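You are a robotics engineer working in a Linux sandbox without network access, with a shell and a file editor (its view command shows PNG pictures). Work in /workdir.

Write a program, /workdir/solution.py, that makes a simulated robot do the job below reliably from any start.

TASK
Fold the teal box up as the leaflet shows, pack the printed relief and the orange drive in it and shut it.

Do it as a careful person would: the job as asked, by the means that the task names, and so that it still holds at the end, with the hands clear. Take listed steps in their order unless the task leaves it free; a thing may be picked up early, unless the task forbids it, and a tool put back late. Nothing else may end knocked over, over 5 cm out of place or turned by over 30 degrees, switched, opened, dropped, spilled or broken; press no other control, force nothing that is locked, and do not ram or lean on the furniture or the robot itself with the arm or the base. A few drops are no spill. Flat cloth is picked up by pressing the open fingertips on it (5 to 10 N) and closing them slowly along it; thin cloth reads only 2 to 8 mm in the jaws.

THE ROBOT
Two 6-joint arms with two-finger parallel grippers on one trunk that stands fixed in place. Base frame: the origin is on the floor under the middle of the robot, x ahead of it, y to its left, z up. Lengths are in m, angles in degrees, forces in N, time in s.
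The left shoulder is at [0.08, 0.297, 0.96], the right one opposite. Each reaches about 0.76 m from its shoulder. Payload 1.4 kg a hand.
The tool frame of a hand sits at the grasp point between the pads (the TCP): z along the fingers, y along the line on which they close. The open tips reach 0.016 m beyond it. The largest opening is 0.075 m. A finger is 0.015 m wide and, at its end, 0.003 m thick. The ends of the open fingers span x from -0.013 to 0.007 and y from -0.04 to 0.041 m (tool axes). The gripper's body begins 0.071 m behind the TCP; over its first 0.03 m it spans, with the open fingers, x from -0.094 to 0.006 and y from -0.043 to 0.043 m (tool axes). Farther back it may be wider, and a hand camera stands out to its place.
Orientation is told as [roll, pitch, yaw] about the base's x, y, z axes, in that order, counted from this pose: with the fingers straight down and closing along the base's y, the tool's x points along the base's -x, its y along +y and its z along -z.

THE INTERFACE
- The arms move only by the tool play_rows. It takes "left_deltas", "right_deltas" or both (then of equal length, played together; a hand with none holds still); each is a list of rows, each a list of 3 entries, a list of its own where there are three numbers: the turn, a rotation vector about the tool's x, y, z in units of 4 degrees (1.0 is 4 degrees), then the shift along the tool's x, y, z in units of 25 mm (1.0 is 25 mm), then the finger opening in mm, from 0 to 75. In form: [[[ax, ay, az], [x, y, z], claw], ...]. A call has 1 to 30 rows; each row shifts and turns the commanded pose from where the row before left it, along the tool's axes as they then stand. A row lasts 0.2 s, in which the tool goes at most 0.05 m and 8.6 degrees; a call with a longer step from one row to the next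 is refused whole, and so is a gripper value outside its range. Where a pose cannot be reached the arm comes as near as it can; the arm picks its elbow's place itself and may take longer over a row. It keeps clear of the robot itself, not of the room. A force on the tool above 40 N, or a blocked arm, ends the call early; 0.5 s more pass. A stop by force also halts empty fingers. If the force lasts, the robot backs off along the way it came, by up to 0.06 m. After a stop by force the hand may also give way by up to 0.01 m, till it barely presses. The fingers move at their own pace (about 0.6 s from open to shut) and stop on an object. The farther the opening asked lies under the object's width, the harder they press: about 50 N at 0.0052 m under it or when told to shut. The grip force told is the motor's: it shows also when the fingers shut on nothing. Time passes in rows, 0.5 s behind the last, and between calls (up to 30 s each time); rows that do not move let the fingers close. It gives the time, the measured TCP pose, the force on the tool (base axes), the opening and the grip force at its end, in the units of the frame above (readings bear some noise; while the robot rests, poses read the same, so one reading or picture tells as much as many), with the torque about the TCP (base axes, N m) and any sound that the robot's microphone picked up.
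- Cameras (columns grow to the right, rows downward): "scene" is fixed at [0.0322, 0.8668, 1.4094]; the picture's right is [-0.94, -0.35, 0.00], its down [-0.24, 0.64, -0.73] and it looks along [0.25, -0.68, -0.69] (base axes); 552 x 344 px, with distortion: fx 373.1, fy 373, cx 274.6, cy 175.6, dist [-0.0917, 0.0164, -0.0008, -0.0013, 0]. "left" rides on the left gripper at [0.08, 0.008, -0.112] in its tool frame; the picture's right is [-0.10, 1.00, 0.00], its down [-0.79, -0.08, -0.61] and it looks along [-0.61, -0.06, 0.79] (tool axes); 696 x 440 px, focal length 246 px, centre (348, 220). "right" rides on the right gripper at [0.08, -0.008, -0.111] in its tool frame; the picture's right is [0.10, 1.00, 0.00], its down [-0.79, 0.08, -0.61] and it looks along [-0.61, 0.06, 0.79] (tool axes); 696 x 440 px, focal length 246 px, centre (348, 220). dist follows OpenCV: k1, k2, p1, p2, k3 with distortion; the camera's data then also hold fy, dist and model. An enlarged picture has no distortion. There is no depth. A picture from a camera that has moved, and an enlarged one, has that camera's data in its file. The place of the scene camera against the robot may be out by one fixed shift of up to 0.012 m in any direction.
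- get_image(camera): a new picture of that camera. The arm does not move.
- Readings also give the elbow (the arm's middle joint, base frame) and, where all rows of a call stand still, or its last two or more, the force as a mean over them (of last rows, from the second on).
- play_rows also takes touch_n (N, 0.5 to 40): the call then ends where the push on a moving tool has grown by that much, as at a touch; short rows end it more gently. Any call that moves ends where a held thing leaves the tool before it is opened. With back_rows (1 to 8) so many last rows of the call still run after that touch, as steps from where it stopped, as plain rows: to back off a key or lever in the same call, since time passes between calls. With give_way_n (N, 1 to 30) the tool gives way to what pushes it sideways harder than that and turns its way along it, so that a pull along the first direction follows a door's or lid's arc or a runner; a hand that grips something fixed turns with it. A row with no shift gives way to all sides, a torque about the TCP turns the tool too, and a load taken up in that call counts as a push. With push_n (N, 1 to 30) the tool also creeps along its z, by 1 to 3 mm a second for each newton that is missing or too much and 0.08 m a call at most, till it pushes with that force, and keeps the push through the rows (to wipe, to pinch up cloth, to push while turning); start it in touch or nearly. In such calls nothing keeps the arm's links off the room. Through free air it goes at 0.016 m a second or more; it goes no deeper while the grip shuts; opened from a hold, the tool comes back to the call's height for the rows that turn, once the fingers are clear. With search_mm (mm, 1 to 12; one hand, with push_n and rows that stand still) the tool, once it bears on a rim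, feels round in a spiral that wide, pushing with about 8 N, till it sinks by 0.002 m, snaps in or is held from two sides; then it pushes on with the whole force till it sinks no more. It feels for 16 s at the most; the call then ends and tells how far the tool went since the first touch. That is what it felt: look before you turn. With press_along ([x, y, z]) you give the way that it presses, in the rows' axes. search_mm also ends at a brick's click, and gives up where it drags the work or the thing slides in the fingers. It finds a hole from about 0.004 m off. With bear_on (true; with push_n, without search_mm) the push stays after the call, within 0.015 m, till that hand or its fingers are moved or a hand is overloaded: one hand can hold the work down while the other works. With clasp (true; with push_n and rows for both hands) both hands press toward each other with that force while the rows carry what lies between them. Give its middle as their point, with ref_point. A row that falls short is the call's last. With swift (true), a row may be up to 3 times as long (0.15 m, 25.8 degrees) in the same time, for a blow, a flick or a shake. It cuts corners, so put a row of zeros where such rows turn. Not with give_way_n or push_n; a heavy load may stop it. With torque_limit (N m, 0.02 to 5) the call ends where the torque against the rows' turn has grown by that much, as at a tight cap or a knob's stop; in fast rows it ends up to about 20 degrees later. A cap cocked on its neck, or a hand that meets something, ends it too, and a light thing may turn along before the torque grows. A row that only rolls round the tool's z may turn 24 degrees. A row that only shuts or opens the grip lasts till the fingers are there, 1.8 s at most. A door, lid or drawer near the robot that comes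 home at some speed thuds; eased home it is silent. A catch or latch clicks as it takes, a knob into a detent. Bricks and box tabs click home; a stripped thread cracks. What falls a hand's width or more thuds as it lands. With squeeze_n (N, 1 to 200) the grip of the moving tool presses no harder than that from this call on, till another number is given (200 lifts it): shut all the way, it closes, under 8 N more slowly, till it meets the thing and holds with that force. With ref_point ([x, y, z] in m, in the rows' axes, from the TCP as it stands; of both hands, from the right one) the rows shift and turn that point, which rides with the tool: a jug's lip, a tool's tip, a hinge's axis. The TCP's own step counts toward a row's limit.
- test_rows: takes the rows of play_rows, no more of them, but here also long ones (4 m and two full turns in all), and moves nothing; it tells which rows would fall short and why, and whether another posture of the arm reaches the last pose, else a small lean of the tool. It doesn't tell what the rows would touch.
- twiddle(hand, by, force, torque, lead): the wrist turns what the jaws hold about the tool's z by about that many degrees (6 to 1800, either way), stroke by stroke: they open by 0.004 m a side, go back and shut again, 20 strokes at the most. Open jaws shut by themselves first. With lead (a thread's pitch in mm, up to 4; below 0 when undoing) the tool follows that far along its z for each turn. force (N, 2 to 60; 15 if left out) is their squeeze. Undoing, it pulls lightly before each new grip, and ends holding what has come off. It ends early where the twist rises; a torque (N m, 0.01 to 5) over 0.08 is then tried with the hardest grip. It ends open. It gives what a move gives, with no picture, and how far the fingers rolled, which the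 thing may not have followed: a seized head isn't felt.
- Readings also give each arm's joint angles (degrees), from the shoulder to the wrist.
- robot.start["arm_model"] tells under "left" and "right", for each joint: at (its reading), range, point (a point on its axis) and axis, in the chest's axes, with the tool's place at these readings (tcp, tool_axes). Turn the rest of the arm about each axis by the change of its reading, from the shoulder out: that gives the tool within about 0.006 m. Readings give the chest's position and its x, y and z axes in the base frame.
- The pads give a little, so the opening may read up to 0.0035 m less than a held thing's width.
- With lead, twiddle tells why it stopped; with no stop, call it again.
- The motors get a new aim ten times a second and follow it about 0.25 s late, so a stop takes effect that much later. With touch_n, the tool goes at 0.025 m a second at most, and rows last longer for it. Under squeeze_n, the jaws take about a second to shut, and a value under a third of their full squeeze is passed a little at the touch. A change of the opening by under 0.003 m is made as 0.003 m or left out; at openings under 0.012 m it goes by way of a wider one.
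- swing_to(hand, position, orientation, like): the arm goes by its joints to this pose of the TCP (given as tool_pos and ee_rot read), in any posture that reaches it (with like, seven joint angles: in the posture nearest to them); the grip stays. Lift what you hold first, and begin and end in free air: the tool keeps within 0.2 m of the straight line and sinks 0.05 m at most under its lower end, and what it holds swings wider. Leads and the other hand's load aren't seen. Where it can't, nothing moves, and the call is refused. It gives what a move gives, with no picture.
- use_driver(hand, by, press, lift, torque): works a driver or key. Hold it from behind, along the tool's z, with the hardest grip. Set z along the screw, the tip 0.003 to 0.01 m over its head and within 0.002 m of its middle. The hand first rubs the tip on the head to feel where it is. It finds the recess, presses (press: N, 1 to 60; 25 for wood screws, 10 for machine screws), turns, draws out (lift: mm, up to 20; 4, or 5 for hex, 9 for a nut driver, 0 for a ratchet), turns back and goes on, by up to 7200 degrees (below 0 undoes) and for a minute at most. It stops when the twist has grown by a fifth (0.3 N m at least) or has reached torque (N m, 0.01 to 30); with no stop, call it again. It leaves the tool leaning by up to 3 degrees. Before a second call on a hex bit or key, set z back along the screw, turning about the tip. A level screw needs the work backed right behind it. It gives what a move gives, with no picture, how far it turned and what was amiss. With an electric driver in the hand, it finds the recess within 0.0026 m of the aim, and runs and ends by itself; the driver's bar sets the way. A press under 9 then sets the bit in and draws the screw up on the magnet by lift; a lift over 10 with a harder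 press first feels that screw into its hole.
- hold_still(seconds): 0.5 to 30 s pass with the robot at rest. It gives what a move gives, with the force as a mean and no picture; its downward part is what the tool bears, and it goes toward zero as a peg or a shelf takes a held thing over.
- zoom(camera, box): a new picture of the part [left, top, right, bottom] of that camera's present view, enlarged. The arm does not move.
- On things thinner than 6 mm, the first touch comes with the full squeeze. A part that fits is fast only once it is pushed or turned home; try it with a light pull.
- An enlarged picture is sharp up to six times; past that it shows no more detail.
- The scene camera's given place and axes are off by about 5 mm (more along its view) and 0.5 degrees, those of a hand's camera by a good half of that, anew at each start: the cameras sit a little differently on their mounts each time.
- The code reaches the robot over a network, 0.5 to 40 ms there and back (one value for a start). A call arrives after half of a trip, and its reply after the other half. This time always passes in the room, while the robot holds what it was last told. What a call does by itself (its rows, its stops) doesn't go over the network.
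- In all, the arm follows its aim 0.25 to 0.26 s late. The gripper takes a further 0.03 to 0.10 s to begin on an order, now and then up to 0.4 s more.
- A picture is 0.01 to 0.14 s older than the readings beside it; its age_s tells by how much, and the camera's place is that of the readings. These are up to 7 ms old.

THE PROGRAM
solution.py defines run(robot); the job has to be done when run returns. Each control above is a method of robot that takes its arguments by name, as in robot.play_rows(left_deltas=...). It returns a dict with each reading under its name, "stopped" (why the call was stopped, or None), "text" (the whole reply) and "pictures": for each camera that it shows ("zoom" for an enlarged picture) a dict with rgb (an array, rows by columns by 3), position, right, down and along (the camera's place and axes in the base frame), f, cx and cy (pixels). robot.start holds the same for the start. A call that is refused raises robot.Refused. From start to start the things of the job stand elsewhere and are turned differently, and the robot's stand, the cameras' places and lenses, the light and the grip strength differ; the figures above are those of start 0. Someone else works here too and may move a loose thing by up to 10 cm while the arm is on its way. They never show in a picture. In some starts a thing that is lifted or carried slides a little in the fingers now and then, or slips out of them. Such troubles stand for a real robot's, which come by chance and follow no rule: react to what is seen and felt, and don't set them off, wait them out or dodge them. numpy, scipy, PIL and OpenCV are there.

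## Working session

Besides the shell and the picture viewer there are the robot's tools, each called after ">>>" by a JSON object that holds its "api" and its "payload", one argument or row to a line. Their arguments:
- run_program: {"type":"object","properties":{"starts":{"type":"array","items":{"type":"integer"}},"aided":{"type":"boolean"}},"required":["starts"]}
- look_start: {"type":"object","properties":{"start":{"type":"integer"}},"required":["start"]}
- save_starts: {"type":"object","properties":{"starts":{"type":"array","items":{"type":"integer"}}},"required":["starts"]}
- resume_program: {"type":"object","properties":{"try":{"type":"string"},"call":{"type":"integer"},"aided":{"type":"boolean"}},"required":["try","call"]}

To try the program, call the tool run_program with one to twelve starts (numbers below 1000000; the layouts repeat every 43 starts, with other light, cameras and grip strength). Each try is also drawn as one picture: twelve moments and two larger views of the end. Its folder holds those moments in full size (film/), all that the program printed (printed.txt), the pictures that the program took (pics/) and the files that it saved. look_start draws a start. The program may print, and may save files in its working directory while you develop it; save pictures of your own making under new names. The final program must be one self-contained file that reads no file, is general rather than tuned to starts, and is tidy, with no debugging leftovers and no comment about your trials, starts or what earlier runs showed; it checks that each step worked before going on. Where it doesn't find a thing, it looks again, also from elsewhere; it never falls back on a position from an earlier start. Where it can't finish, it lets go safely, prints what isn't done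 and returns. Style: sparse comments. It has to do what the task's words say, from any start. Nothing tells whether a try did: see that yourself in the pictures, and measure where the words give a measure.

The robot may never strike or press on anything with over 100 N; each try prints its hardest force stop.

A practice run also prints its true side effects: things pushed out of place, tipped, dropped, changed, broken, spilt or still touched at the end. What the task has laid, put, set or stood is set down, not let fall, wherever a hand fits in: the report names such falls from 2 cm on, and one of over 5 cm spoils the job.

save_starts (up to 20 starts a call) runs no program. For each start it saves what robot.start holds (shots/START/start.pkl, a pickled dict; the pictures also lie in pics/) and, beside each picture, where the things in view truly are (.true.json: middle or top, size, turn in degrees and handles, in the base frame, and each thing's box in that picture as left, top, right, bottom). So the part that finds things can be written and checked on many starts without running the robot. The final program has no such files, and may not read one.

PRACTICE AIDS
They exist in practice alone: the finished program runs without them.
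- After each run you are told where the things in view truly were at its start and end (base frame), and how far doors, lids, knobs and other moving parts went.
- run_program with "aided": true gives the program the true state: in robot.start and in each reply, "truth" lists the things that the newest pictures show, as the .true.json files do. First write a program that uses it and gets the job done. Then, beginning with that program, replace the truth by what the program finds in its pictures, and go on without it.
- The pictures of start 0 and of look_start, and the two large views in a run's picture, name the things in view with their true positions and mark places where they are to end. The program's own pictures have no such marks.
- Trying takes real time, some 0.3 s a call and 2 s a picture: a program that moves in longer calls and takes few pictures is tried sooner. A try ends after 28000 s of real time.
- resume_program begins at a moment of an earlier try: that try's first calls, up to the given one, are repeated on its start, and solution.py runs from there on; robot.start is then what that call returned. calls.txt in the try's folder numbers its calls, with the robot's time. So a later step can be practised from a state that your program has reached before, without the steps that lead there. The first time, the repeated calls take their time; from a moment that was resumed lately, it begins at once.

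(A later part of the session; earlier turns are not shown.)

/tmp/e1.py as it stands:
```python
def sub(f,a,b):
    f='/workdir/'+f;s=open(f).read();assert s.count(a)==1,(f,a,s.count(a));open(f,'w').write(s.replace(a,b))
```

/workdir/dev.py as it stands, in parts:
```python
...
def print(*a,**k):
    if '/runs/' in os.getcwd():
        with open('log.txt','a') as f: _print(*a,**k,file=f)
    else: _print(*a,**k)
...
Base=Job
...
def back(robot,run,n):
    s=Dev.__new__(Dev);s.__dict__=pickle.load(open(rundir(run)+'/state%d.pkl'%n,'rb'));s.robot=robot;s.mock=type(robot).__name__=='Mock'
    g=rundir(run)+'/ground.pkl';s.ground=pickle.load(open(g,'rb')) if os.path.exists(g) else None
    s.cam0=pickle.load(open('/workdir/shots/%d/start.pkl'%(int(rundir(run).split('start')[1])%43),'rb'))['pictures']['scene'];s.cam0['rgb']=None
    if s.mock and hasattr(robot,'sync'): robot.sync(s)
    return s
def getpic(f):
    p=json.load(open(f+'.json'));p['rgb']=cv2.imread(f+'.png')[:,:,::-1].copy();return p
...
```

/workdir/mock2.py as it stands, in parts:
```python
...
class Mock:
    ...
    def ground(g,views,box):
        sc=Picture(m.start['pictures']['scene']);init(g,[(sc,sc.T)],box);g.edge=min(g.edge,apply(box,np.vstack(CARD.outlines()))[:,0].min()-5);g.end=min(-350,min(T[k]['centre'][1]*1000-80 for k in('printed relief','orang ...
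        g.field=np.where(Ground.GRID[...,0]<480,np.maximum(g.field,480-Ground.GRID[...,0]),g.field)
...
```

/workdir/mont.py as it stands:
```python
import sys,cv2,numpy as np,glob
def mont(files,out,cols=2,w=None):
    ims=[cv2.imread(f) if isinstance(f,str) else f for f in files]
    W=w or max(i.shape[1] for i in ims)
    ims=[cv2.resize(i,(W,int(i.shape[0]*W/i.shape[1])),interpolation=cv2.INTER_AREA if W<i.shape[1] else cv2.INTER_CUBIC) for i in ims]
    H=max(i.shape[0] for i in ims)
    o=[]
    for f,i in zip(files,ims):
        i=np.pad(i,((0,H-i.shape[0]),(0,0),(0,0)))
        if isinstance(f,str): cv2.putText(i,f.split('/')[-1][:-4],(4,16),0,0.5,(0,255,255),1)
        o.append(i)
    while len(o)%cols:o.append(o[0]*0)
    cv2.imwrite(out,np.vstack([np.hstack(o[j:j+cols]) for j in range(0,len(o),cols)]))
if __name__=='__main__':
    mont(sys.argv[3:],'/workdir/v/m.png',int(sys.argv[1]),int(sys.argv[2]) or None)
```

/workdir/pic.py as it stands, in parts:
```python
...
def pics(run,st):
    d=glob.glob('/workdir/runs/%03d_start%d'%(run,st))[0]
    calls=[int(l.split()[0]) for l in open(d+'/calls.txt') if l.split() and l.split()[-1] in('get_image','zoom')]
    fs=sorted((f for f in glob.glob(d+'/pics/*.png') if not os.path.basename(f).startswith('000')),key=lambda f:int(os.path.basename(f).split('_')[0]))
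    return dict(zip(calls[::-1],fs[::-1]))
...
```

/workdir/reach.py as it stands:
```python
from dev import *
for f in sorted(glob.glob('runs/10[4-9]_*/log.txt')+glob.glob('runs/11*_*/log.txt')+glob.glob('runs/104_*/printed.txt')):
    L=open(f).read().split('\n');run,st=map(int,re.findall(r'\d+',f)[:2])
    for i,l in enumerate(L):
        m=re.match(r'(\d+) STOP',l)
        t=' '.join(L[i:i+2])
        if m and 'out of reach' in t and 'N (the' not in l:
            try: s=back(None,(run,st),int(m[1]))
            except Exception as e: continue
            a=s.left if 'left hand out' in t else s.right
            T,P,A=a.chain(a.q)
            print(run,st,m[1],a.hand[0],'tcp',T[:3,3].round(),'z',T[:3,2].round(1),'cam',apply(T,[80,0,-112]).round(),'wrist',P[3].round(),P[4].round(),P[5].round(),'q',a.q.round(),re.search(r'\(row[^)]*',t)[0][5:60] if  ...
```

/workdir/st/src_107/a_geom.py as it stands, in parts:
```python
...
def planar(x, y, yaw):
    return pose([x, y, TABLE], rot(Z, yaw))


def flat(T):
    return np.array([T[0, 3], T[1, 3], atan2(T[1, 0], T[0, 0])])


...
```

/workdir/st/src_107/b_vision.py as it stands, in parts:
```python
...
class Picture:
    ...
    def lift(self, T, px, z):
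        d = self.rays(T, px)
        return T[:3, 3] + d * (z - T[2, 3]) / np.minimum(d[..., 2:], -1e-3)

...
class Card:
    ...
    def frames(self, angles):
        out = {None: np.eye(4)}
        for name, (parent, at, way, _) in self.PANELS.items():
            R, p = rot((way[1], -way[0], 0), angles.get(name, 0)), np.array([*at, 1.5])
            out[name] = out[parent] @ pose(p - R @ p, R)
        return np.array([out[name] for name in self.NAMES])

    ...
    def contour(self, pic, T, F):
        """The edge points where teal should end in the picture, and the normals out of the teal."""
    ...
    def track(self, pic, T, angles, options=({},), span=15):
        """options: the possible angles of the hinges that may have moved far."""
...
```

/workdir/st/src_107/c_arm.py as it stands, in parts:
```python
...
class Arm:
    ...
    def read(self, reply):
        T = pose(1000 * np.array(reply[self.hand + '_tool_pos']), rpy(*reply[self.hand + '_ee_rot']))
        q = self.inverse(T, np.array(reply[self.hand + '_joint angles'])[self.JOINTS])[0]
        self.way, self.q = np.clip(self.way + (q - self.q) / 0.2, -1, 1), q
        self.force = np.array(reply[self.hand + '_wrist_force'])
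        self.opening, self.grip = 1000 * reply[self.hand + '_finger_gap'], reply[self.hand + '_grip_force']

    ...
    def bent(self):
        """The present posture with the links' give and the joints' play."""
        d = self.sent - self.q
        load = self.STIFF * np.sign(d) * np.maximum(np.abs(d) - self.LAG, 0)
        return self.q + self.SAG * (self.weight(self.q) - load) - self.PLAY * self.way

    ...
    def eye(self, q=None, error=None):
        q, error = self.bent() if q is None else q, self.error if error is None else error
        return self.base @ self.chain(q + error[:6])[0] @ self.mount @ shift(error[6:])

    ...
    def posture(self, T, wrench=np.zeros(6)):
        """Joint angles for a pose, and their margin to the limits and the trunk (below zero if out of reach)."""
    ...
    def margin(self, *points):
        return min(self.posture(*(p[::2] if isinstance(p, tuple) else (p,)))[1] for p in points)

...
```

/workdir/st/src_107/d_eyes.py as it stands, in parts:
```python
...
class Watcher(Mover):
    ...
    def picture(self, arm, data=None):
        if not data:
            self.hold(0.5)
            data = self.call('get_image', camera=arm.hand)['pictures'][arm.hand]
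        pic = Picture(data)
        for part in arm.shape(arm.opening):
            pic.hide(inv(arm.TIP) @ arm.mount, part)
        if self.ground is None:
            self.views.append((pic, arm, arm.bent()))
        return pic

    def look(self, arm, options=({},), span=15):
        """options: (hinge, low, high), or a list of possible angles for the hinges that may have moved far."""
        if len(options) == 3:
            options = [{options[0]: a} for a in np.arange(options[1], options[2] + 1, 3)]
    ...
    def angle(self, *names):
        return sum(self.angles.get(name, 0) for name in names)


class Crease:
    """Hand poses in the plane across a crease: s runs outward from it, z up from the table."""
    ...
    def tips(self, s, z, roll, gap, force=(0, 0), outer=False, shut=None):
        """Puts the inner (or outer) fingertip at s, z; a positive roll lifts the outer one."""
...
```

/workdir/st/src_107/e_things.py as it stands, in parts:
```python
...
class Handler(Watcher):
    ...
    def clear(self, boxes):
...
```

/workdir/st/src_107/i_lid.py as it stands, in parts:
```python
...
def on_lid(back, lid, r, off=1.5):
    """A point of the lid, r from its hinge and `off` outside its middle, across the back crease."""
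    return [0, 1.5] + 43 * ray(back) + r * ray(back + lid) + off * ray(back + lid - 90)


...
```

```bash
cd /workdir; python3 reach.py | tail -12; cat > /tmp/t1.py <<'E'
from dev import *
s=back(None,(107,12),810)
c=Crease(s,s.left,[42,86.7],[0,1],1)
print(flat(s.box),s.ground.edge)
for u in (42,30,15,0):
  c=Crease(s,s.left,[u,86.7],[0,1],1)
  print(u,[round(s.left.margin(p),1) for p in (c.tips(190,170,-10,30),c.tips(235,150,-15,0),c.tips(245,70,-28,0),c.tips(215,30,-36,0),c.tips(-116,107,-36,0))])
print(s.left.posture(c.tips(235,150,-15,0)[0]), s.left.limits)
s=back(None,(107,19),276)
print(flat(s.box),s.ground.edge,s.angles)
E
PYTHONPATH=. python3 /tmp/t1.py; sed -n 60,98p runs/107_start19/log.txt | cut -c1-200
```

```text
106 20 668 l tcp [211. 350. 737.] z [-0.2  0.1 -1. ] cam [230. 263. 842.] wrist [243. 387. 977.] [270. 401. 900.] [230. 386. 869.] q [-26.  19. 152.  16.  97.  66.] 1: the arm would meet the robot's body; short by 0.006 
106 23 223 l tcp [344. 240. 766.] z [ 0.5 -0.3 -0.8] cam [224. 286. 815.] wrist [260. 282. 991.] [332. 276. 949.] [316. 269. 899.] q [  5.  15. 152. -19.  76.  -6.] 7: the arm would meet the robot's body; short by 0.004 
106 23 227 l tcp [343. 238. 767.] z [ 0.5 -0.3 -0.8] cam [223. 285. 815.] wrist [259. 282. 991.] [331. 276. 949.] [315. 269. 899.] q [  5.  14. 152. -19.  76.  -6.] 3: the arm would meet the robot's body; short by 0.012 
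106 23 242 l tcp [344. 254. 766.] z [ 0.5 -0.3 -0.8] cam [221. 296. 813.] wrist [256. 293. 989.] [328. 291. 948.] [313. 283. 898.] q [  2.  14. 154. -20.  75.  -7.] 7: the arm would meet the robot's body; short by 0.008 
106 23 246 l tcp [343. 251. 767.] z [ 0.5 -0.3 -0.8] cam [221. 294. 813.] wrist [255. 293. 989.] [328. 290. 948.] [313. 281. 898.] q [  2.  14. 154. -20.  75.  -7.] 3: the arm would meet the robot's body; short by 0.013 
106 23 262 l tcp [345. 257. 766.] z [ 0.5 -0.3 -0.8] cam [222. 297. 814.] wrist [257. 296. 990.] [330. 295. 948.] [314. 286. 898.] q [  1.  14. 153. -20.  75.  -6.] 7: the arm would meet the robot's body; short by 0.009 
106 23 266 l tcp [344. 255. 767.] z [ 0.5 -0.3 -0.8] cam [221. 295. 814.] wrist [256. 295. 990.] [329. 293. 948.] [314. 285. 899.] q [  1.  14. 153. -20.  75.  -6.] 3: the arm would meet the robot's body; short by 0.013 
106 23 283 l tcp [346. 262. 766.] z [ 0.5 -0.3 -0.8] cam [222. 300. 814.] wrist [256. 299. 990.] [329. 298. 948.] [314. 290. 898.] q [  0.  14. 153. -20.  76.  -7.] 7: the arm would meet the robot's body; short by 0.009 
106 23 287 l tcp [345. 260. 767.] z [ 0.5 -0.3 -0.8] cam [222. 298. 814.] wrist [256. 298. 990.] [329. 298. 949.] [314. 289. 899.] q [  1.  14. 153. -20.  75.  -7.] 3: the arm would meet the robot's body; short by 0.012 
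106 7 375 l tcp [270. 165. 755.] z [ 0.1 -0.1 -1. ] cam [267. 251. 862.] wrist [245. 136. 996.] [281. 105. 927.] [254. 129. 887.] q [ 41.  20. 141.  13.  91. -54.] 7: the arm would meet the robot's body; short by 0.01 m
107 19 276 r tcp [232.  32. 760.] z [ 0.  0. -1.] cam [171.  82. 873.] wrist [258.  -9. 999.] [283.  27. 927.] [261.  -4. 890.] q [ 56.  35. 113.  29.  90.  99.] 2: the arm would meet the robot's body; short by 0.005 
107 19 301 r tcp [232.  43. 760.] z [ 0.  0. -1.] cam [171.  92. 873.] wrist [260.   4. 999.] [283.  40. 927.] [262.   8. 890.] q [ 57.  37. 110.  31.  90.  99.] 2: the arm would meet the robot's body; short by 0.008 
215 overfold in [-49.2   0.8] out [-14.3  20.3] F [-3.  -0.8 16.2] gap 39.9 0 s-=132
216 crush in [-51.6   9.2] out [-18.9  15.5] F [-3.6  1.3 16.5] gap 33.3 3 s-=142 be-=-11 fe-=-11
217 held in [-53.3   7.9] out [-20.8  13.8] F [-3.7  0.4 15.9] gap 33.0 3 s-=147 be-=-26 fe-=-26
222 look l 117 0.75 [350.9 143.8  -0.9] [-14.1  -0.2   0.1] s-=87/87 be-=0/-11 fe-=0/-11 be+=0/-10 fe+=0/-9
222 >> tuck_ears t=332
231 ear 0 0 s-=87 bac=-4 s+=100 be-=-11 fe-=-11 be+=32 lid=2
235 look l 132 0.85 [345.6 142.9   1.5] [-14.4  -0.1   0.5] be+=15/14 be-=0/-11 fe-=0/-11 fe+=0/-9
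238 ear 0 0 s+=80 be+=160
242 look l 133 0.77 [344.8 142.6   1.3] [-15.2  -0.4   0.3] be+=96/95 s+=86/80 be-=0/-11 fe-=0/-11 fe+=0/-9
247 ear 0 4 s-=110 be-=7 be+=95
251 look l 136 0.79 [356.9 143.4  -4.2] [-16.1   0.4  -0.2] be-=5/4 s+=85/80 fe-=0/-11 fe+=0/-9
256 ear 0 12 s-=81 be-=160
260 look l 180 0.91 [358.4 142.4  -3.9] [-14.6   0.4   0.1] be-=96/96 fe-=0/-11 fe+=0/-9
270 ear 0 0 s+=87 be-=96 fe+=144
274 look r 119 0.84 [360.9 139.5  -3.3] [-17.1  -1.5   1.7] fe+=83/82 fe-=0/-11
276 STOP right hand out of reach, approached as far as the arm can: row 2 (row 2: the arm would meet the robot's body; short by 0.005 m and 0.0 degrees)
right joints allow a turn about the tool's z of: [10.0, 
Trouble: a move was cut short: out of reach
276 >> recover t=450
285 look l 278 0.87 [362.8 143.6  -4.1] [-15.2   1.6   0.9] fe-=0/-11
285 >> tuck_ears t=467
301 STOP right hand out of reach, approached as far as the arm can: row 2 (row 2: the arm would meet the robot's body; short by 0.008 m and 0.0 degrees)
right joints allow a turn about the tool's z of: [10.0, 
Trouble: a move was cut short: out of reach
301 >> recover t=498
310 look l 272 0.84 [367.8 149.6  -3.4] [-15.2   0.6   0.6] fe-=0/-11
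310 >> tuck_ears t=514
326 STOP stopped in row 2 (right hand): the force on the tool passed its limit at 40 N (the readings are from after the stop); the commanded pose is now the measured one
Trouble: a move was cut short: stopped in row 2 (right hand): the force on the tool passed its limit at 40 N (the readings are from after the stop); the commanded pose is now the measured one
326 >> recover t=546
336 look l 270 0.83 [376.4 153.7  -1.3] [-15.6   0.7   0.7] fe-=0/-11
336 >> tuck_ears t=562
352 ear 0 12 s-=83 s+=85 fe-=154 fe+=82
356 look r 183 0.75 [380.5 156.9   0.2] [-15.5   0.9   0.2] fe-=88/88
357 >> build_front t=605
363 spy relief 0.96 1.00 [ 392. -200.   90.] [-8. -3.  1.]
363 spy drive 0.86 0.85 [ 492. -204.   90.] [-8. -5.  1.]
366 spy drive 0.90 0.66 [ 489. -203.   86.] [-11.  -4.  -3.]
369 spy drive 0.86 1.00 [ 492. -205.   90.] [-8. -6.  1.]Traceback (most recent call last):
  File "/tmp/t1.py", line 1, in <module>
    from dev import *
  File "/workdir/dev.py", line 4, in <module>
    top=importlib.import_module(sorted(os.path.basename(f)[:-3] for f in glob.glob('/workdir/src/?_*.py'))[-1])
    return _bootstrap._gcd_import(name[level:], package, level)
           ~~~~~~~~~~~~~~~~~~~~~~^^^^^^^^^^^^^^^^^^^^^^^^^^^^^^
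  File "/workdir/src/j_job.py", line 1, in <module>
    from i_lid import *
  File "/workdir/src/i_lid.py", line 1, in <module>
    from h_front import *
  File "/workdir/src/h_front.py", line 1, in <module>
    from g_fold import *
  File "/workdir/src/g_fold.py", line 1, in <module>
    from f_stage import *
  File "/workdir/src/f_stage.py", line 1, in <module>
    from e_things import *
  File "/workdir/src/e_things.py", line 1, in <module>
    from d_eyes import *
  File "/workdir/src/d_eyes.py", line 1, in <module>
    from c_arm import *
  File "/workdir/src/c_arm.py", line 1, in <module>
    from b_world import *
  File "/workdir/src/b_world.py", line 1, in <module>
    from b_vision import *
  File "/workdir/src/b_vision.py", line 1, in <module>
    from a_geom import *
  File "/workdir/src/a_geom.py", line 5, in <module>
    import cv2
ModuleNotFoundError: No module named 'cv2'
```

```bash
cd /workdir; cp /tmp/t1.py t1.py; python3 t1.py
```

```text
[402.3 139.1  -6.3] 220.0
42 [np.float64(-18.6), np.float64(-26.3), np.float64(-65.3), np.float64(-23.5), np.float64(29.1)]
30 [np.float64(-14.2), np.float64(-92.8), np.float64(-23.2), np.float64(-18.9), np.float64(31.3)]
15 [np.float64(-9.0), np.float64(-16.7), np.float64(-17.8), np.float64(-13.5), np.float64(33.8)]
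0 [np.float64(-4.0), np.float64(-11.8), np.float64(-12.7), np.float64(-8.4), np.float64(36.1)]
(array([-24.4,  48.9,  53. ,  87.1,  77.6, -31.5]), np.float64(-11.80113249146159)) [[-148.  -88.    2.  -88.    2. -118.]
 [ 173.  118.  175.   88.  178.  118.]]
[360.9 139.5  -3.3] 145.0 {'side+': np.float64(82.47038562036198), 'side-': np.float64(80.17005394579525), 'back ear+': np.float64(95.45434014950902), 'back ear-': np.float64(96.35033763817589), 'front ear+': np.float64(82.84904680599121)}
```

```bash
cd /workdir; cat > t1.py <<'E'
from dev import *
for run,n in (((107,12),810),):
  s=back(None,run,n)
  for B in (s.box,planar(381,140,0),planar(410,150,-8),planar(360,140,5)):
   s.box=B;print(flat(s.box))
   for lean in (0,6,12,18):
    c=Crease(s,s.left,[42,86.7],[0,1],1,lean)
    c0=Crease(s,s.left,[0,86.7],[0,1],1,lean)
    def behind(back, lid): return c.tips(*(on_lid(back, lid, 164, 4) - 30 * ray(max(back + lid, 59))), -36, 0)
    def grip(t, r, gap, shut=None,flap=57):
            roll = t + flap - 90
            return c0.tips(*(on_lid(0.85 * t, 0.15 * t, 162.8, 0) + r * ray(t + flap) - gap / 2 * ray(roll)), roll, gap, shut=shut)
    print(lean,np.array([s.left.margin(p) for p in (grip(0,85,26),grip(0,16,3),grip(65,16,3),c0.tips(190,170,-10,30),c.tips(235,150,-15,0),c.tips(245,70,-28,0),c.tips(215,30,-36,0),behind(42,7),behind(78,12),behind(91,35),behind(91,63))]))
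E
python3 t1.py; grep -h -A1 ">> shut" runs/107_*/log.txt | head -0; for d in runs/107_*; do grep -A3 ">> shut" $d/log.txt | grep look | head -1 | cut -c1-70; done
```

```text
[402.3 139.1  -6.3]
0 [-25.3   0.9   5.2  -4.  -26.3 -65.3 -23.5 -16.3  -2.6  15.7  29.5]
6 [-11.2  11.8  14.6   7.8 -10.4 -12.5  -8.3   1.3  10.8  27.1  41. ]
12 [ 3.2 21.6 24.  16.6  5.4  3.6  7.8 12.8 21.8 38.1 52.2]
18 [13.4 31.1 33.3 25.  16.7 16.6 20.5 23.8 32.6 48.8 56.5]
[381. 140.   0.]
0 [-0.4 16.6  4.5  7.9 -3.9 -1.3  3.5  4.6 10.8 25.8 39.3]
6 [ 8.6 24.7 12.5 15.3  8.1 10.1 13.8 14.  20.6 36.1 49.8]
12 [16.4 32.9 20.6 22.7 17.  19.6 23.5 23.5 30.4 46.  56.7]
18 [24.3 41.3 28.9 30.  25.7 28.8 33.2 33.1 40.2 55.8 59.6]
[410. 150.  -8.]
0 [-86.2 -11.6   6.5 -12.  -35.8 -60.4 -55.7 -26.2 -11.1  11.2  25.4]
6 [-22.6   3.3  16.3   3.4 -63.  -46.3 -20.3  -9.4   5.7  23.   37.3]
12 [ -8.5  14.8  26.   13.   -4.5 -34.3  -5.4   6.5  17.3  34.4  48.7]
18 [ 5.8 25.1 35.6 21.9 10.9  7.7 11.9 18.4 28.5 45.4 55.1]
[360. 140.   5.]
0 [10.  25.4  3.8 12.8  7.5 11.4 15.2 13.1 18.1 33.2 46.9]
6 [16.5 32.5 10.5 19.2 15.1 19.4 23.5 21.3 27.  42.5 55.9]
12 [23.2 35.7 17.3 25.6 22.7 27.3 31.9 29.7 36.  51.6 58.9]
18 [30.  25.1 24.4 32.1 30.2 35.4 40.6 38.5 44.9 56.3 52.2]
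807 look r 253 0.85 [418.8 161.    1.8] [10.8  9.   0.8] 
697 look r 232 0.56 [385.2 163.    3.2] [3.2 3.  0.2] 
640 look r 273 0.67 [399.3 147.4  -0.5] [2.3 0.4 0.5] 
792 look r 230 0.60 [402.9 144.5  -6. ] [13.9  4.5  0. ] 
655 look r 229 0.62 [379.9 148.5   0.5] [-6.1  0.5 -0.5] 
752 look r 244 0.60 [399.5 147.7   5.7] [ 5.5  1.7 -0.3] 
865 look r 273 0.65 [414.3 125.6   4.4] [ 1.3 -1.4 -0.6] w-=96/102
818 look r 242 0.59 [368.7 142.6   2.7] [-22.3   3.6  -0.3] 
782 look r 229 0.60 [361.2 136.1  -0.3] [-9.8  3.1 -0.3] 
```

```bash
cd /workdir; cat src/b_vision.py; sed -n 1,60p src/b_world.py
```

```text
from a_geom import *


class Picture:
    """An undistorted picture with its colour classes. Pixels count from the first pixel's middle."""

    def __init__(self, data):
        self.f = np.array([data['f'], data.get('fy', data['f'])])
        self.c = np.array([data['cx'], data['cy']]) - 0.5
        rgb = np.ascontiguousarray(data['rgb'])
        if data.get('dist') is not None:
            K = np.array([[self.f[0], 0, self.c[0]], [0, self.f[1], self.c[1]], [0, 0, 1]])
            rgb = cv2.undistort(rgb, K, np.array(data['dist'], float))
        axes = np.array([data['right'], data['down'], data['along']]).T
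        self.T = pose(1000 * np.array(data['position']), Rotation.from_matrix(axes).as_matrix())
        self.rgb, self.shown = rgb, np.ones(rgb.shape[:2], 'f4')
        r, g, b = cv2.split(cv2.GaussianBlur(rgb.astype('f4'), (0, 0), 0.5))
        self.level = 0.5 * (g + b) - 0.72 * r
        self.teal = np.clip((np.minimum(g, 1.25 * b) - r) / (g + r + 20) / 0.16 - 0.45, 0, 1)
        grey = (self.teal < 0.5) & (r - b < 0.12 * (r + b) + 6) & (r < 105)
        robot = cv2.morphologyEx(grey.astype('u1'), cv2.MORPH_OPEN, np.ones((5, 5), 'u1'))
        self.clear = 1 - cv2.dilate(robot, np.ones((3, 3), 'u1')).astype('f4')
        self.sort()

    def sort(self):
        """Tells wood and orange from the rest, by their tint against the table's."""
        r, g, b = cv2.split(cv2.GaussianBlur(self.rgb.astype('f4'), (0, 0), 0.8) + 6)
        red, yellow = np.log(r / g), np.log(g / b)
        likely = (red > 0.02) & (red < 0.42) & (yellow > 0.27) & (yellow < 0.75) & (g > 45)
        if likely.any():
            red, yellow, g = red - np.median(red[likely]), yellow - np.median(yellow[likely]), g / np.median(g[likely])
        self.orange = (red > 0.25) & (yellow > 0.08) & (g > 0.15)
        self.wood = (red > -0.22) & (red + yellow > -0.27) & (yellow > -0.22) & (g > 0.27) & ~self.orange

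    def outline(self, T, P):
        return cv2.convexHull(np.clip(self.project(T, P), -3000, 3000).astype('f4'))[:, 0]

    def hide(self, T, P, rim=5):
        cv2.fillConvexPoly(self.shown, self.outline(T, P).astype('i4'), 0)
        cv2.polylines(self.shown, [self.outline(T, P).astype('i4')], True, 0, 2 * rim)

    def project(self, T, P):
        Q = (P - T[:3, 3]) @ T[:3, :3]
        return Q[..., :2] / np.maximum(Q[..., 2:], 1) * self.f + self.c

    def rays(self, T, px):
        d = (np.asarray(px, float) - self.c) / self.f
        return np.concatenate([d, np.ones_like(d[..., :1])], -1) @ T[:3, :3].T

    def lift(self, T, px, z):
        d = self.rays(T, px)
        return T[:3, 3] + d * (z - T[2, 3]) / np.minimum(d[..., 2:], -1e-3)

    def inside(self, px, margin=3):
        return ((px > margin) & (px < np.array(self.teal.shape[::-1]) - 1 - margin)).all(-1)


def both(half):
    return half + [(-u, v) for u, v in half[::-1]]


def blank():
    """Panels in the box's frame (u to the right, v to the lid): parent, hinge, its way out, outlines."""
    panels = {
        'base': (None, (0, 0), (0, 1), [both([(81.5, -86.6), (81.5, 86.7)])]),
        'front': ('base', (0, -86.6), (0, -1), [both([(82.2, -129.5), (82.2, -86.6)])]),
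        'top': ('front', (0, -129.5), (0, -1), [both([(78.4, -136.3), (78.4, -129.5)])]),
        'inner': ('top', (0, -136.3), (0, -1), [both([(75.4, -176.6), (78.2, -136.3)])] + [
            [(s * u, v) for u, v in ((27.5, -176.6), (29, -179.5), (60, -179.5), (61.5, -176.6))] for s in (1, -1)]),
        'back': ('base', (0, 86.7), (0, 1), [both([(81, 86.7), (81, 129.7)])]),
        'lid': ('back', (0, 129.7), (0, 1), [both([(77.1, 129.7), (77.1, 292.5)])]),
        'flap': ('lid', (0, 292.5), (0, 1), [both([(71, 292.5), (60, 324.5)])])}
    for s, k in ((1, '+'), (-1, '-')):
        for name, parent, (u, v), (du, dv), outline in (
                ('side', 'base', (81.5, 0), (1, 0), [(81.5, -83.2), (123.3, -83.2), (123.3, 83.2), (81.5, 83.2)]),
                ('front ear', 'side' + k, (0, -83.2), (0, -1),
                 [(84, -83.2), (121.6, -83.2), (121.6, -121), (112, -138.4), (84, -138.4)]),
                ('back ear', 'side' + k, (0, 83.2), (0, 1),
                 [(84, 83.2), (121.6, 83.2), (121.6, 113), (112, 132.4), (84, 132.4)]),
                ('wing', 'lid', (77.1, 0), (1, 0),
                 [(77.1, 135), (86, 138), (97, 148), (105, 160), (110.6, 172), (110.6, 270), (77.1, 283)])):
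            panels[name + k] = (parent, (s * u, v), (s * du, dv), [[(s * a, b) for a, b in outline]])
    return panels


class Card:
    """The mailer as convex plates on hinges."""
    PANELS = blank()
    NAMES = list(PANELS)

    def __init__(self):
        plates = [(i, np.array(o, float)) for i, p in enumerate(self.PANELS.values()) for o in p[3]]
        self.owner = np.array([i for i, _ in plates])
        self.planes = np.tile([0, 0, 1, -1e3], (len(plates), 9, 1))
        self.cut = np.zeros((len(plates), 9), bool)
        edges = []
        for j, (i, o) in enumerate(plates):
            self.planes[j, :2] = [0, 0, 1, -3], [0, 0, -1, 0]
            for k, (a, b) in enumerate(zip(o, np.roll(o, -1, 0)), 2):
                t = unit(b - a)
                n = np.array([t[1], -t[0]])
                n *= np.sign(n @ (a - o.mean(0)))
                self.planes[j, k] = [*n, 0, -n @ a]
                beyond = tuple((a + b) / 2 + 0.3 * n)
                self.cut[j, k] = all(cv2.pointPolygonTest(p.astype('f4'), beyond, False) < 0 for _, p in plates)
                edges += [(*(a + t * d), z, *t, 0, i, self.cut[j, k])
                          for d in np.arange(3, norm(b - a) - 2, 4) for z in (0, 3)]
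        edges = np.array(edges)
        self.points, self.along = edges[:, :3], edges[:, 3:6]
        self.panel, self.sharp = edges[:, 6].astype(int), edges[:, 7] > 0

    def outlines(self):
        return [np.c_[outline, np.zeros(len(outline))] for panel in self.PANELS.values() for outline in panel[3]]

    def frames(self, angles):
        out = {None: np.eye(4)}
        for name, (parent, at, way, _) in self.PANELS.items():
            R, p = rot((way[1], -way[0], 0), angles.get(name, 0)), np.array([*at, 1.5])
            out[name] = out[parent] @ pose(p - R @ p, R)
        return np.array([out[name] for name in self.NAMES])

    def branch(self, names):
        """Tells which panels move with these hinges."""
        moved = set(names)
        for name, panel in self.PANELS.items():
            if panel[0] in moved:
                moved.add(name)
        return np.array([name in moved for name in self.NAMES])

    def place(self, F, index):
        G = F[self.panel[index]]
        return np.einsum('nij,nj->ni', G[:, :3, :3], self.points[index]) + G[:, :3, 3]

    def cast(self, F, eye, rays, panels=None):
        """Depth of the first hit along each ray, and whether a teal face shows there."""
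        depth, teal = np.full(len(rays), np.inf, 'f4'), np.zeros(len(rays), bool)
        rays = rays.T.astype('f4')
        for planes, cut, i in zip(self.planes, self.cut, self.owner):
            if panels is None or panels[i]:
                planes = planes @ inv(F[i])
                slope = planes[:, :3].astype('f4') @ rays + np.float32(1e-9)
                t = -(planes @ np.r_[eye, 1]).astype('f4')[:, None] / slope
                enter = np.where(slope < 0, t, -1)
                near = enter.max(0)
                hit = (near > 0) & (near < np.where(slope > 0, t, np.inf).min(0)) & (near < depth)
                depth[hit], teal[hit] = near[hit], ~cut[enter[:, hit].argmax(0)]
        return depth, teal

    def contour(self, pic, T, F):
        """The edge points where teal should end in the picture, and the normals out of the teal."""
        P = self.place(F, slice(None))
        px = pic.project(T, P)
        index = np.where(pic.inside(px) & ((P - T[:3, 3]) @ T[:3, 2] > 30))[0]
        px = px[index]
        along = np.einsum('nij,nj->ni', F[self.panel[index], :3, :3], self.along[index])
        t = pic.project(T, P[index] + along) - px
        n = t[:, ::-1] * [1, -1] / (norm(t, axis=1)[:, None] + 1e-9)
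        probes = px + np.array([-2, -0.12, 0.12, 2])[:, None, None] * n
        teal = self.cast(F, T[:3, 3], pic.rays(T, probes).reshape(-1, 3))[1].reshape(4, -1)
        keep = (teal[0] == teal[1]) & (teal[1] != teal[2]) & (teal[2] == teal[3])
        return index[keep], px[keep], (n * np.where(teal[1], 1, -1)[:, None])[keep]

    def slide(self, pic, T, angles, unsure, span):
        """Coarse search for the box's place on the table."""
        F = self.frames(angles)
        index, _, n = self.contour(pic, T, F)
        use = np.where(~self.branch(unsure)[self.panel[index]])[0]
        use = use[::len(use) // 220 + 1]
        P, n = self.place(F, index[use]), n[use]
        coarse = max(span / 40, 1)
        teal, n = cv2.GaussianBlur(pic.teal, (0, 0), 1.3 * coarse ** 1.5), 2.2 * coarse ** 1.5 * n
        steps = np.arange(-span, span + 0.1, 2.5 * coarse)
        grid = np.stack(np.meshgrid(steps, steps, [0.0]), -1).reshape(-1, 1, 3)
        best = (-np.inf, T)
        for yaw in steps[len(steps) // 2 % 2::2] / 4:
            px = pic.project(T, P @ rot(Z, yaw).T + grid)
            step = sample(teal, px - n) - sample(teal, px + n)
            score = (step * sample(pic.clear, px + n)).sum(1) - 0.02 * (norm(grid[:, 0], axis=1) + 3 * abs(yaw))
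            if score.max() > best[0]:
                best = (score.max(), inv(pose(grid[score.argmax(), 0], rot(Z, yaw))) @ T)
        return best[1]

    def scan(self, pic, T, angles, options):
        """The few distinct sets of hinge angles that paint the picture best."""
        moving = self.branch(options[0])
        frames = [self.frames({**angles, **option}) for option in options]
        region = np.zeros(pic.teal.shape, 'u1')
        for F in frames:
            px = pic.project(T, self.place(F, moving[self.panel]))
            cv2.fillConvexPoly(region, cv2.convexHull(np.clip(px, -2000, 2000).astype('i4')), 1)
        rows, cols = np.nonzero(region * (pic.clear > 0))
        pick = np.random.default_rng(0).permutation(len(rows))[:7000]
        rows, cols = rows[pick], cols[pick]
        rays, seen = pic.rays(T, np.c_[cols, rows]), pic.teal[rows, cols]
        depth, teal = self.cast(frames[0], T[:3, 3], rays, ~moving)
        costs = []
        for F in frames:
            d, t = self.cast(F, T[:3, 3], rays, moving)
            costs.append(np.abs(np.where(d < depth, t, teal) - seen).sum())
        picks = []
        for option in (options[i] for i in np.argsort(costs)):
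            if len(picks) < 4 and all(max(abs(option[k] - pick[k]) for k in option) > 10 for pick in picks):
                picks.append(option)
        return picks

    def search(self, pic, T, yaws):
        """The likeliest places of the flat blank in a picture, best first."""
        cell, corner = 5.0, np.array([-100, -600])
        rows, cols = np.mgrid[:300, :230]
        px = pic.project(T, np.dstack([corner[0] + cell * cols, corner[1] + cell * rows, 0 * rows + TABLE]))
        seen = sample((2 * pic.teal - 1) * pic.clear, px).astype('f4')
        found = []
        for yaw in yaws:
            shape = np.zeros((151, 151), 'u1')
            for outline in self.outlines():
                cv2.fillConvexPoly(shape, np.int32(16 * (outline @ rot(Z, yaw)[:2].T / cell + 75)), 1, shift=4)
            pattern = 2 * shape.astype('f4') - cv2.dilate(shape, np.ones((11, 11), 'u1'))
            _, score, _, at = cv2.minMaxLoc(cv2.filter2D(seen, -1, pattern, borderType=cv2.BORDER_CONSTANT))
            found.append((score / shape.sum(), *(corner + cell * np.array(at)), yaw))
        found.sort(reverse=True)
        rivals = [f for f in found if abs(wrap(f[3] - found[0][3])) > 150]
        return [planar(*f[1:]) for f in found[:1] + rivals[:1] if f[0] > 0.1]

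    def edges(self, pic, px, n, reach):
        s = np.arange(-reach - 2, reach + 2.1, 0.5)
        line = px[:, None] + s[:, None] * n[:, None]
        level, teal, clear = sample(pic.level, line), sample(pic.teal, line), sample(pic.clear, line)
        slope = level[:, 2:-4] + level[:, 1:-5] - level[:, 4:-2] - level[:, 5:-1]
        middle, low = slope[:, 1:-1], np.minimum(teal[:, 6:-2], teal[:, 8:])
        peak = (middle >= slope[:, :-2]) & (middle >= slope[:, 2:]) & (middle > 10)
        peak &= (teal[:, :-8] > 0.7) & (low < 0.45) & (clear[:, 8:] > 0.9) & (clear[:, 4:-4] > 0.9)
        i = np.where(peak, np.abs(s[4:-4]), 99).argmin(1)
        k = np.arange(len(px))
        a, b, c = slope[k, i], slope[k, i + 1], slope[k, i + 2]
        offset = s[4:-4][i] + 0.25 * (a - c) / np.minimum(a - 2 * b + c, -1e-3)
        return px + offset[:, None] * n, peak.any(1), clear[:, len(s) // 2 - 4:len(s) // 2 + 5].min(1) > 0.9

    def refine(self, pic, T, angles, loose, reaches, spread=(20, 20, 3, 1, 1, 5)):
        """Fits the camera's place T in the box's frame and the loose hinges to the teal edges."""
        names, angles = list(loose), dict(angles)
        prior = 1 / np.r_[spread, [loose[k] for k in names]] ** 2
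        total = np.zeros(len(prior))
        for reach in reaches:
            F = self.frames(angles)
            index, px, n = self.contour(pic, T, F)
            found, ok, clear = self.edges(pic, px, n, reach)
            index, px, n, found = index[ok], px[ok], n[ok], found[ok]
            P = self.place(F, index)
            moved = [pic.project(shift(0.01 * e) @ T, P) for e in np.eye(6)]
            moved += [pic.project(T, self.place(self.frames({**angles, k: angles.get(k, 0) + 0.01}), index)) for k in names]
            J = np.array([((m - px) * n).sum(1) / 0.01 for m in moved]).T
            r0, x = ((px - found) * n).sum(1), np.zeros(len(prior))
            for _ in range(4):
                r = r0 + J @ x
                w = np.where(self.sharp[index], 1, 0.2) / (1 + (r / (0.25 * reach)) ** 2)
                H = J.T @ (J * w[:, None])
                x = -np.linalg.solve(H + np.diag(prior), J.T @ (w * r0) + prior * total)
            total += x
            T = shift(x[:6]) @ T
            angles.update({k: angles.get(k, 0) + d for k, d in zip(names, x[6:])})
        good = np.abs(r0 + J @ x) < 1
        sd = np.sqrt(np.diag(inv(H + np.diag(prior))))
        return dict(T=T, angles=angles, count=good.sum(), share=good.sum() / max(clear.sum(), 1), H=H[:6, :6],
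                    sd=dict(zip(names, sd[6:])), spread=sd[:6])

    def track(self, pic, T, angles, options=({},), span=15):
        """options: the possible angles of the hinges that may have moved far."""
        for wide in (span, 20) if span > 40 else (span,):
            T = self.slide(pic, T, angles, options[0], wide)
        loose = dict.fromkeys(angles, 2.5)
        if options[0]:
            T = self.refine(pic, T, angles, {**loose, **dict.fromkeys(options[0], 20)}, (4, 3))['T']
            options = self.scan(pic, T, angles, options)
        fits = [self.refine(pic, T, {**angles, **option}, {**loose, **dict.fromkeys(option, 5)}, (6, 4, 3, 2, 2)) for option in options]
        return fits[np.argmax([fit['share'] - 0.02 * rank for rank, fit in enumerate(fits)])]


CARD = Card()
from b_vision import *


def corners(xs, ys, zs):
    return np.array([(x, y, z) for x in xs for y in ys for z in zs], float)


class Ground:
    """A plan of the table: its near edge, its right end, and how much room there is at each place."""
    CELL, CORNER = 5.0, np.array([50, -700])
    GRID = np.dstack([*(CORNER[:, None, None] + CELL * np.mgrid[:180, :290]), np.full((180, 290), TABLE)])

    def __init__(self, views, box):
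        seen = wood = 0
        for pic, T in views:
            px = pic.project(T, self.GRID)
            near = 1 / (1 + (norm(self.GRID - T[:3, 3], axis=2) / 350) ** 4)
            seen, wood = seen + near * sample(pic.shown, px), wood + near * sample(pic.shown * pic.wood, px)
        card = np.zeros(self.GRID.shape[:2], 'u1')
        for outline in CARD.outlines():
            cv2.fillConvexPoly(card, np.int32(self.cells(apply(box, outline)) + 0.5), 1)
        wood, known = wood > 0.55 * seen + 1e-3, (seen > 1e-2) & (card == 0)
        x, y = self.GRID[..., 0], self.GRID[..., 1]

        def begin(region, axis):
            share = (wood & region).sum(axis) / ((known & region).sum(axis) + 5)
            return np.argmax(np.convolve(share > 0.6, np.ones(10), 'valid') > 9)

        self.edge = x[begin((y > -250) & (y < 450), 1), 0]
        self.end = y[0, begin((x > self.edge + 30) & (x < self.edge + 220), 0)]
        taken = ~wood & (cv2.dilate(card, np.ones((3, 3), 'u1')) == 0) & (x > self.edge + 120) & (y > self.end + 30)
        disc = cv2.getStructuringElement(cv2.MORPH_ELLIPSE, (19, 19))
        blocked = cv2.dilate(cv2.morphologyEx(taken.astype('u1'), cv2.MORPH_OPEN, disc), np.ones((7, 7), 'u1')) & taken
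        self.field = self.CELL * (cv2.distanceTransform(1 - blocked, cv2.DIST_L2, 5) - cv2.distanceTransform(blocked, cv2.DIST_L2, 5))

    def cells(self, P):
        return ((np.asarray(P)[..., :2] - self.CORNER) / self.CELL)[..., ::-1]

    def room(self, P):
        """Distance to the leaflet, which leans away."""
        return (sample(self.field, self.cells(P), 200) + 0.4 * (P[:, 2] - TABLE)).min()

    def support(self, P):
        return (P[:, :2] - [self.edge, self.end]).min()


class Thing:
    """A block-shaped thing to pack; its pose has x along its length."""

    def __init__(self, name, size):
        self.name, self.size, self.pose = name, size, None
        length, width, height = size
        self.corners = corners((-length / 2, length / 2), (-width / 2, width / 2), (0, height))
        self.points = corners(np.linspace(-0.5, 0.5, 13) * length, np.linspace(-0.5, 0.5, 7) * width, (0, height + 5))

    def boxed(self):
        return self.pose[2, 3] > TABLE + 1

    def distance(self, T, P):
        return (np.abs(apply(inv(T), P)[:, :2]) - np.array(self.size[:2]) / 2).max(1).min()
```

```bash
cd /workdir; cat > /tmp/e2.py <<'E'
exec(open('/tmp/e1.py').read())
sub('src/d_eyes.py',"""            self.views.append((pic, arm, arm.bent()))
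""","""            self.views.append((pic, arm, arm.bent()))
        else:
            # Beyond the table's edge, grey is the floor and not a part of the robot.
            pixels = np.dstack(np.indices(pic.shown.shape)[::-1])
            pic.clear[(pic.lift(arm.eye(), pixels, TABLE)[..., 0] < self.ground.edge + 10) & (pic.shown > 0)] = 1
""")
E
python3 /tmp/e2.py; grep -n "w-=" runs/107_start20/log.txt | grep look | cut -c1-120; cat pic.py; cat ovl.py
```

```text
166:527 look l 107 0.91 [395.9 133.6   3.4] [-3.1 -5.4 -0.6] w-=0/0
169:538 look l 109 0.93 [395.1 134.1   3.2] [-3.9 -4.9 -0.8] w-=9/17
172:549 look l 110 0.95 [396.3 133.9   3.5] [-2.7 -5.1 -0.5] w-=35/37
176:559 look l 105 0.95 [395.6 134.7   3.5] [-3.4 -4.3 -0.5] w-=76/77
178:568 look l 77 0.92 [395.6 134.    3.7] [-2.4 -5.  -0.3] w-=69/93
180:579 look l 77 0.90 [394.6 134.3   4. ] [-2.4 -5.7 -1. ] w-=84/98
182:590 look l 71 0.92 [394.3 134.7   4.1] [-1.7 -5.3 -0.9] w-=72/98
184:601 look l 66 0.88 [392.1 135.3   3.8] [-3.9 -4.7 -1.2] w-=72/98
187:610 look l 226 0.82 [393.4 134.5   4.5] [-2.6 -5.5 -0.5] w-=72/98
190:616 look l 67 0.88 [392.8 134.4   3.9] [-3.2 -5.6 -1.1] w-=72/98
192:627 look l 67 0.92 [391.5 135.4   4. ] [-3.5 -4.6 -1. ] w-=72/98
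194:638 look l 62 0.87 [390.7 135.4   4.2] [-3.3 -4.6 -0.8] w-=75/98
196:649 look l 63 0.89 [389.1 136.5   4.3] [-3.9 -4.5 -0.7] w-=72/99
198:660 look l 66 0.92 [389.2 135.6   4.5] [-3.8 -4.4 -0.5] w-=72/100
201:669 look l 225 0.79 [391.  135.    5.1] [-2.  -5.   0.1] w-=72/100
204:685 look l 247 0.80 [412.  119.6   4.2] [-2.  -6.4 -0.8] w-=72/100
206:689 look l 107 0.90 [411.1 119.8   4. ] [-2.9 -6.2 -1. ] w-=85/100
208:700 look l 107 0.91 [411.8 120.8   4.3] [-1.2 -5.2 -0.7] w-=85/100
210:711 look l 108 0.90 [411.  120.9   4.4] [-2.  -5.1 -0.6] w-=86/100
212:722 look l 151 0.92 [411.4 120.9   4.5] [-0.6 -5.1 -0.5] w-=85/101
214:733 look l 107 0.89 [410.9 120.6   4.4] [-1.1 -5.4 -0.6] w-=86/102
216:737 look l 198 0.82 [409.6 121.    4.4] [-2.4 -5.  -0.6] fla=0/0 w-=87/102
219:748 look l 203 0.84 [409.7 122.6   4.4] [-2.3 -4.4 -0.6] fla=14/15 w-=88/102 be+=101/95
222:759 look l 199 0.83 [409.7 122.4   4.5] [-3.3 -4.6 -0.5] fla=44/44 w-=88/102
225:770 look l 201 0.82 [410.1 122.9   4.5] [-2.9 -4.1 -0.5] fla=61/60 w-=88/102
227:774 look l 207 0.85 [409.9 123.1   4.4] [-3.1 -3.9 -0.6] w-=88/102
234:807 look l 210 0.84 [409.9 121.5   4.4] [-3.1 -5.5 -0.6] w-=88/102
244:857 look l 201 0.83 [410.3 122.8   4.6] [-2.7 -4.2 -0.4] w-=88/102
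249:865 look r 273 0.65 [414.3 125.6   4.4] [ 1.3 -1.4 -0.6] w-=96/102
import sys,glob,os
from mont import mont
def pics(run,st):
    d=glob.glob('/workdir/runs/%03d_start%d'%(run,st))[0]
    calls=[int(l.split()[0]) for l in open(d+'/calls.txt') if l.split() and l.split()[-1] in('get_image','zoom')]
    fs=sorted((f for f in glob.glob(d+'/pics/*.png') if not os.path.basename(f).startswith('000')),key=lambda f:int(os.path.basename(f).split('_')[0]))
    return dict(zip(calls[::-1],fs[::-1]))
if __name__=='__main__':
    if os.path.exists('/workdir/v/m.png'): os.remove('/workdir/v/m.png')
    m=pics(int(sys.argv[1]),int(sys.argv[2]));ns=list(map(int,sys.argv[3:]))
    mont([m[n] for n in ns],'/workdir/v/m.png',min(3,len(ns)),480 if len(ns)>2 else 696)
"""ovl.py RUN START calls: picture with the fitted model drawn over it"""
from dev import *
from pic import pics
from mont import mont
class R: start={}
def draw(pic,T,angles,col,img):
    F=CARD.frames(angles);i,px,n=CARD.contour(pic,T,F)
    for p in px: cv2.circle(img,tuple(np.int32(p*16)),14,col,-1,cv2.LINE_AA,4)
if __name__=='__main__':
    run=(int(sys.argv[1]),int(sys.argv[2]));m=pics(*run);out=[]
    if os.path.exists('v/m.png'): os.remove('v/m.png')
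    for n in map(int,sys.argv[3:]):
        b=back(R,run,n);a=b.left if 'left' in m[n] else b.right;pic=Picture(getpic(m[n][:-4]));img=pic.rgb[:,:,::-1].copy()
        draw(pic,inv(b.box)@a.fix@a.eye(),b.angles,(0,0,255),img);out.append('v/o%d.png'%n);cv2.imwrite(out[-1],img)
    mont(out,'v/m.png',min(len(out),2),696)
```

```bash
cd /workdir; cat > t1.py <<'E'
from dev import *
from pic import pics
class R: start={}
import sys
def test(run,n,name):
    m=pics(*run)
    b=back(R,run,n);a=b.left if 'left' in m[n] else b.right
    data=getpic(m[n][:-4])
    pic=Base.picture(b,a,data)
    opts=[{name:x} for x in np.arange(0,111,3)]
    f=CARD.track(pic,inv(b.box)@a.eye(),b.angles,opts,15)
    print(n,'was %.0f now %.0f true %.0f'%(b.angle(name),f['angles'][name],b.tr[name]),f['count'],round(f['share'],2))
    return pic,b,a,f
for n in (538,549,559,568,579,590,601,627,689,722):
    pic,b,a,f=test((107,20),n,'wing-')
    if n==590:
        img=pic.rgb[:,:,::-1].copy();img[pic.clear<.5]//=2
        for p in CARD.contour(pic,f['T'],CARD.frames(f['angles']))[1]: cv2.circle(img,tuple(np.int32(p*16)),14,(0,0,255),-1,cv2.LINE_AA,4)
        cv2.imwrite('v/m.png',img)
E
python3 t1.py
```

```text
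538 was 9 now 13 true 17 123 0.95
549 was 35 now 35 true 37 122 0.92
559 was 76 now 76 true 77 111 0.89
568 was 69 now 93 true 93 114 0.6
579 was 84 now 85 true 98 93 0.78
590 was 72 now 86 true 98 89 0.75
601 was 72 now 86 true 98 97 0.82
627 was 72 now 86 true 98 95 0.79
689 was 85 now 85 true 100 134 0.91
722 was 85 now 85 true 101 148 0.92
```

View /workdir/v/m.png

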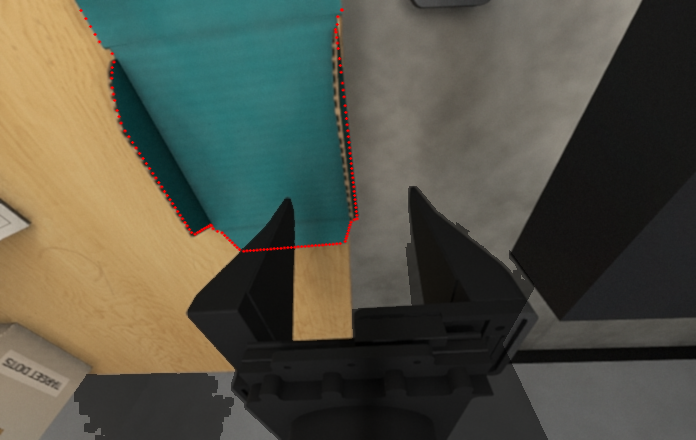

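```bash
cd /workdir; for d in runs/107_* runs/106_*; do echo -n "$(basename $d): "; awk '/>> raise_flap wing/{w=substr($4,5,1);printf " |%s",w} /look l/&&w!=""{for(i=1;i<=NF;i++) if(substr($i,1,3)=="w"w"="){split(substr($i,4),a,"/"); if(a[2]>60) printf " %s",substr($i,4)}} />> raise_flap flap/{w=""}' $d/log.txt; echo; done | cut -c1-200
```

```text
107_start1:  |+ 74/74 86/96 89/98 |- 80/80 93/93
107_start10:  |+ 74/73 92/92 |- 71/72 92/92
107_start11:  |+ 65/65 94/94 |- 73/74 88/88
107_start12:  |+ 77/76 90/89 |- 80/80 94/93
107_start13:  |+ 69/70 96/95 |- |- 69/70 88/88
107_start15:  |+ |+ 72/72 94/94 |- 73/74 91/90
107_start19: 
107_start20:  |+ 66/66 94/94 |- 76/77 69/93 84/98 72/98 72/98 72/98 |- 72/98 72/98 75/98 72/99 72/100 72/100 72/100 |- 85/100 85/100 86/100 85/101 86/102
107_start23:  |+ 70/70 94/94 |- 68/69 75/76 92/92
107_start6:  |+ 77/76 94/94 |- 73/74 87/87
107_start7: 
107_start9: 
106_start10: 
106_start11:  |+ 61/62 96/96 |-
106_start14:  |+ 76/76 90/89 |- 82/82 94/94
106_start18:  |+ 69/69 93/93 |- 80/81 91/91
106_start20:  |+ 74/74 95/94 |- |- |-
106_start23: 
106_start4:  |+ 85/85 |- 78/79 92/92
106_start7: 
106_start8:  |+ 76/76 94/93 |- 79/78 93/91
```

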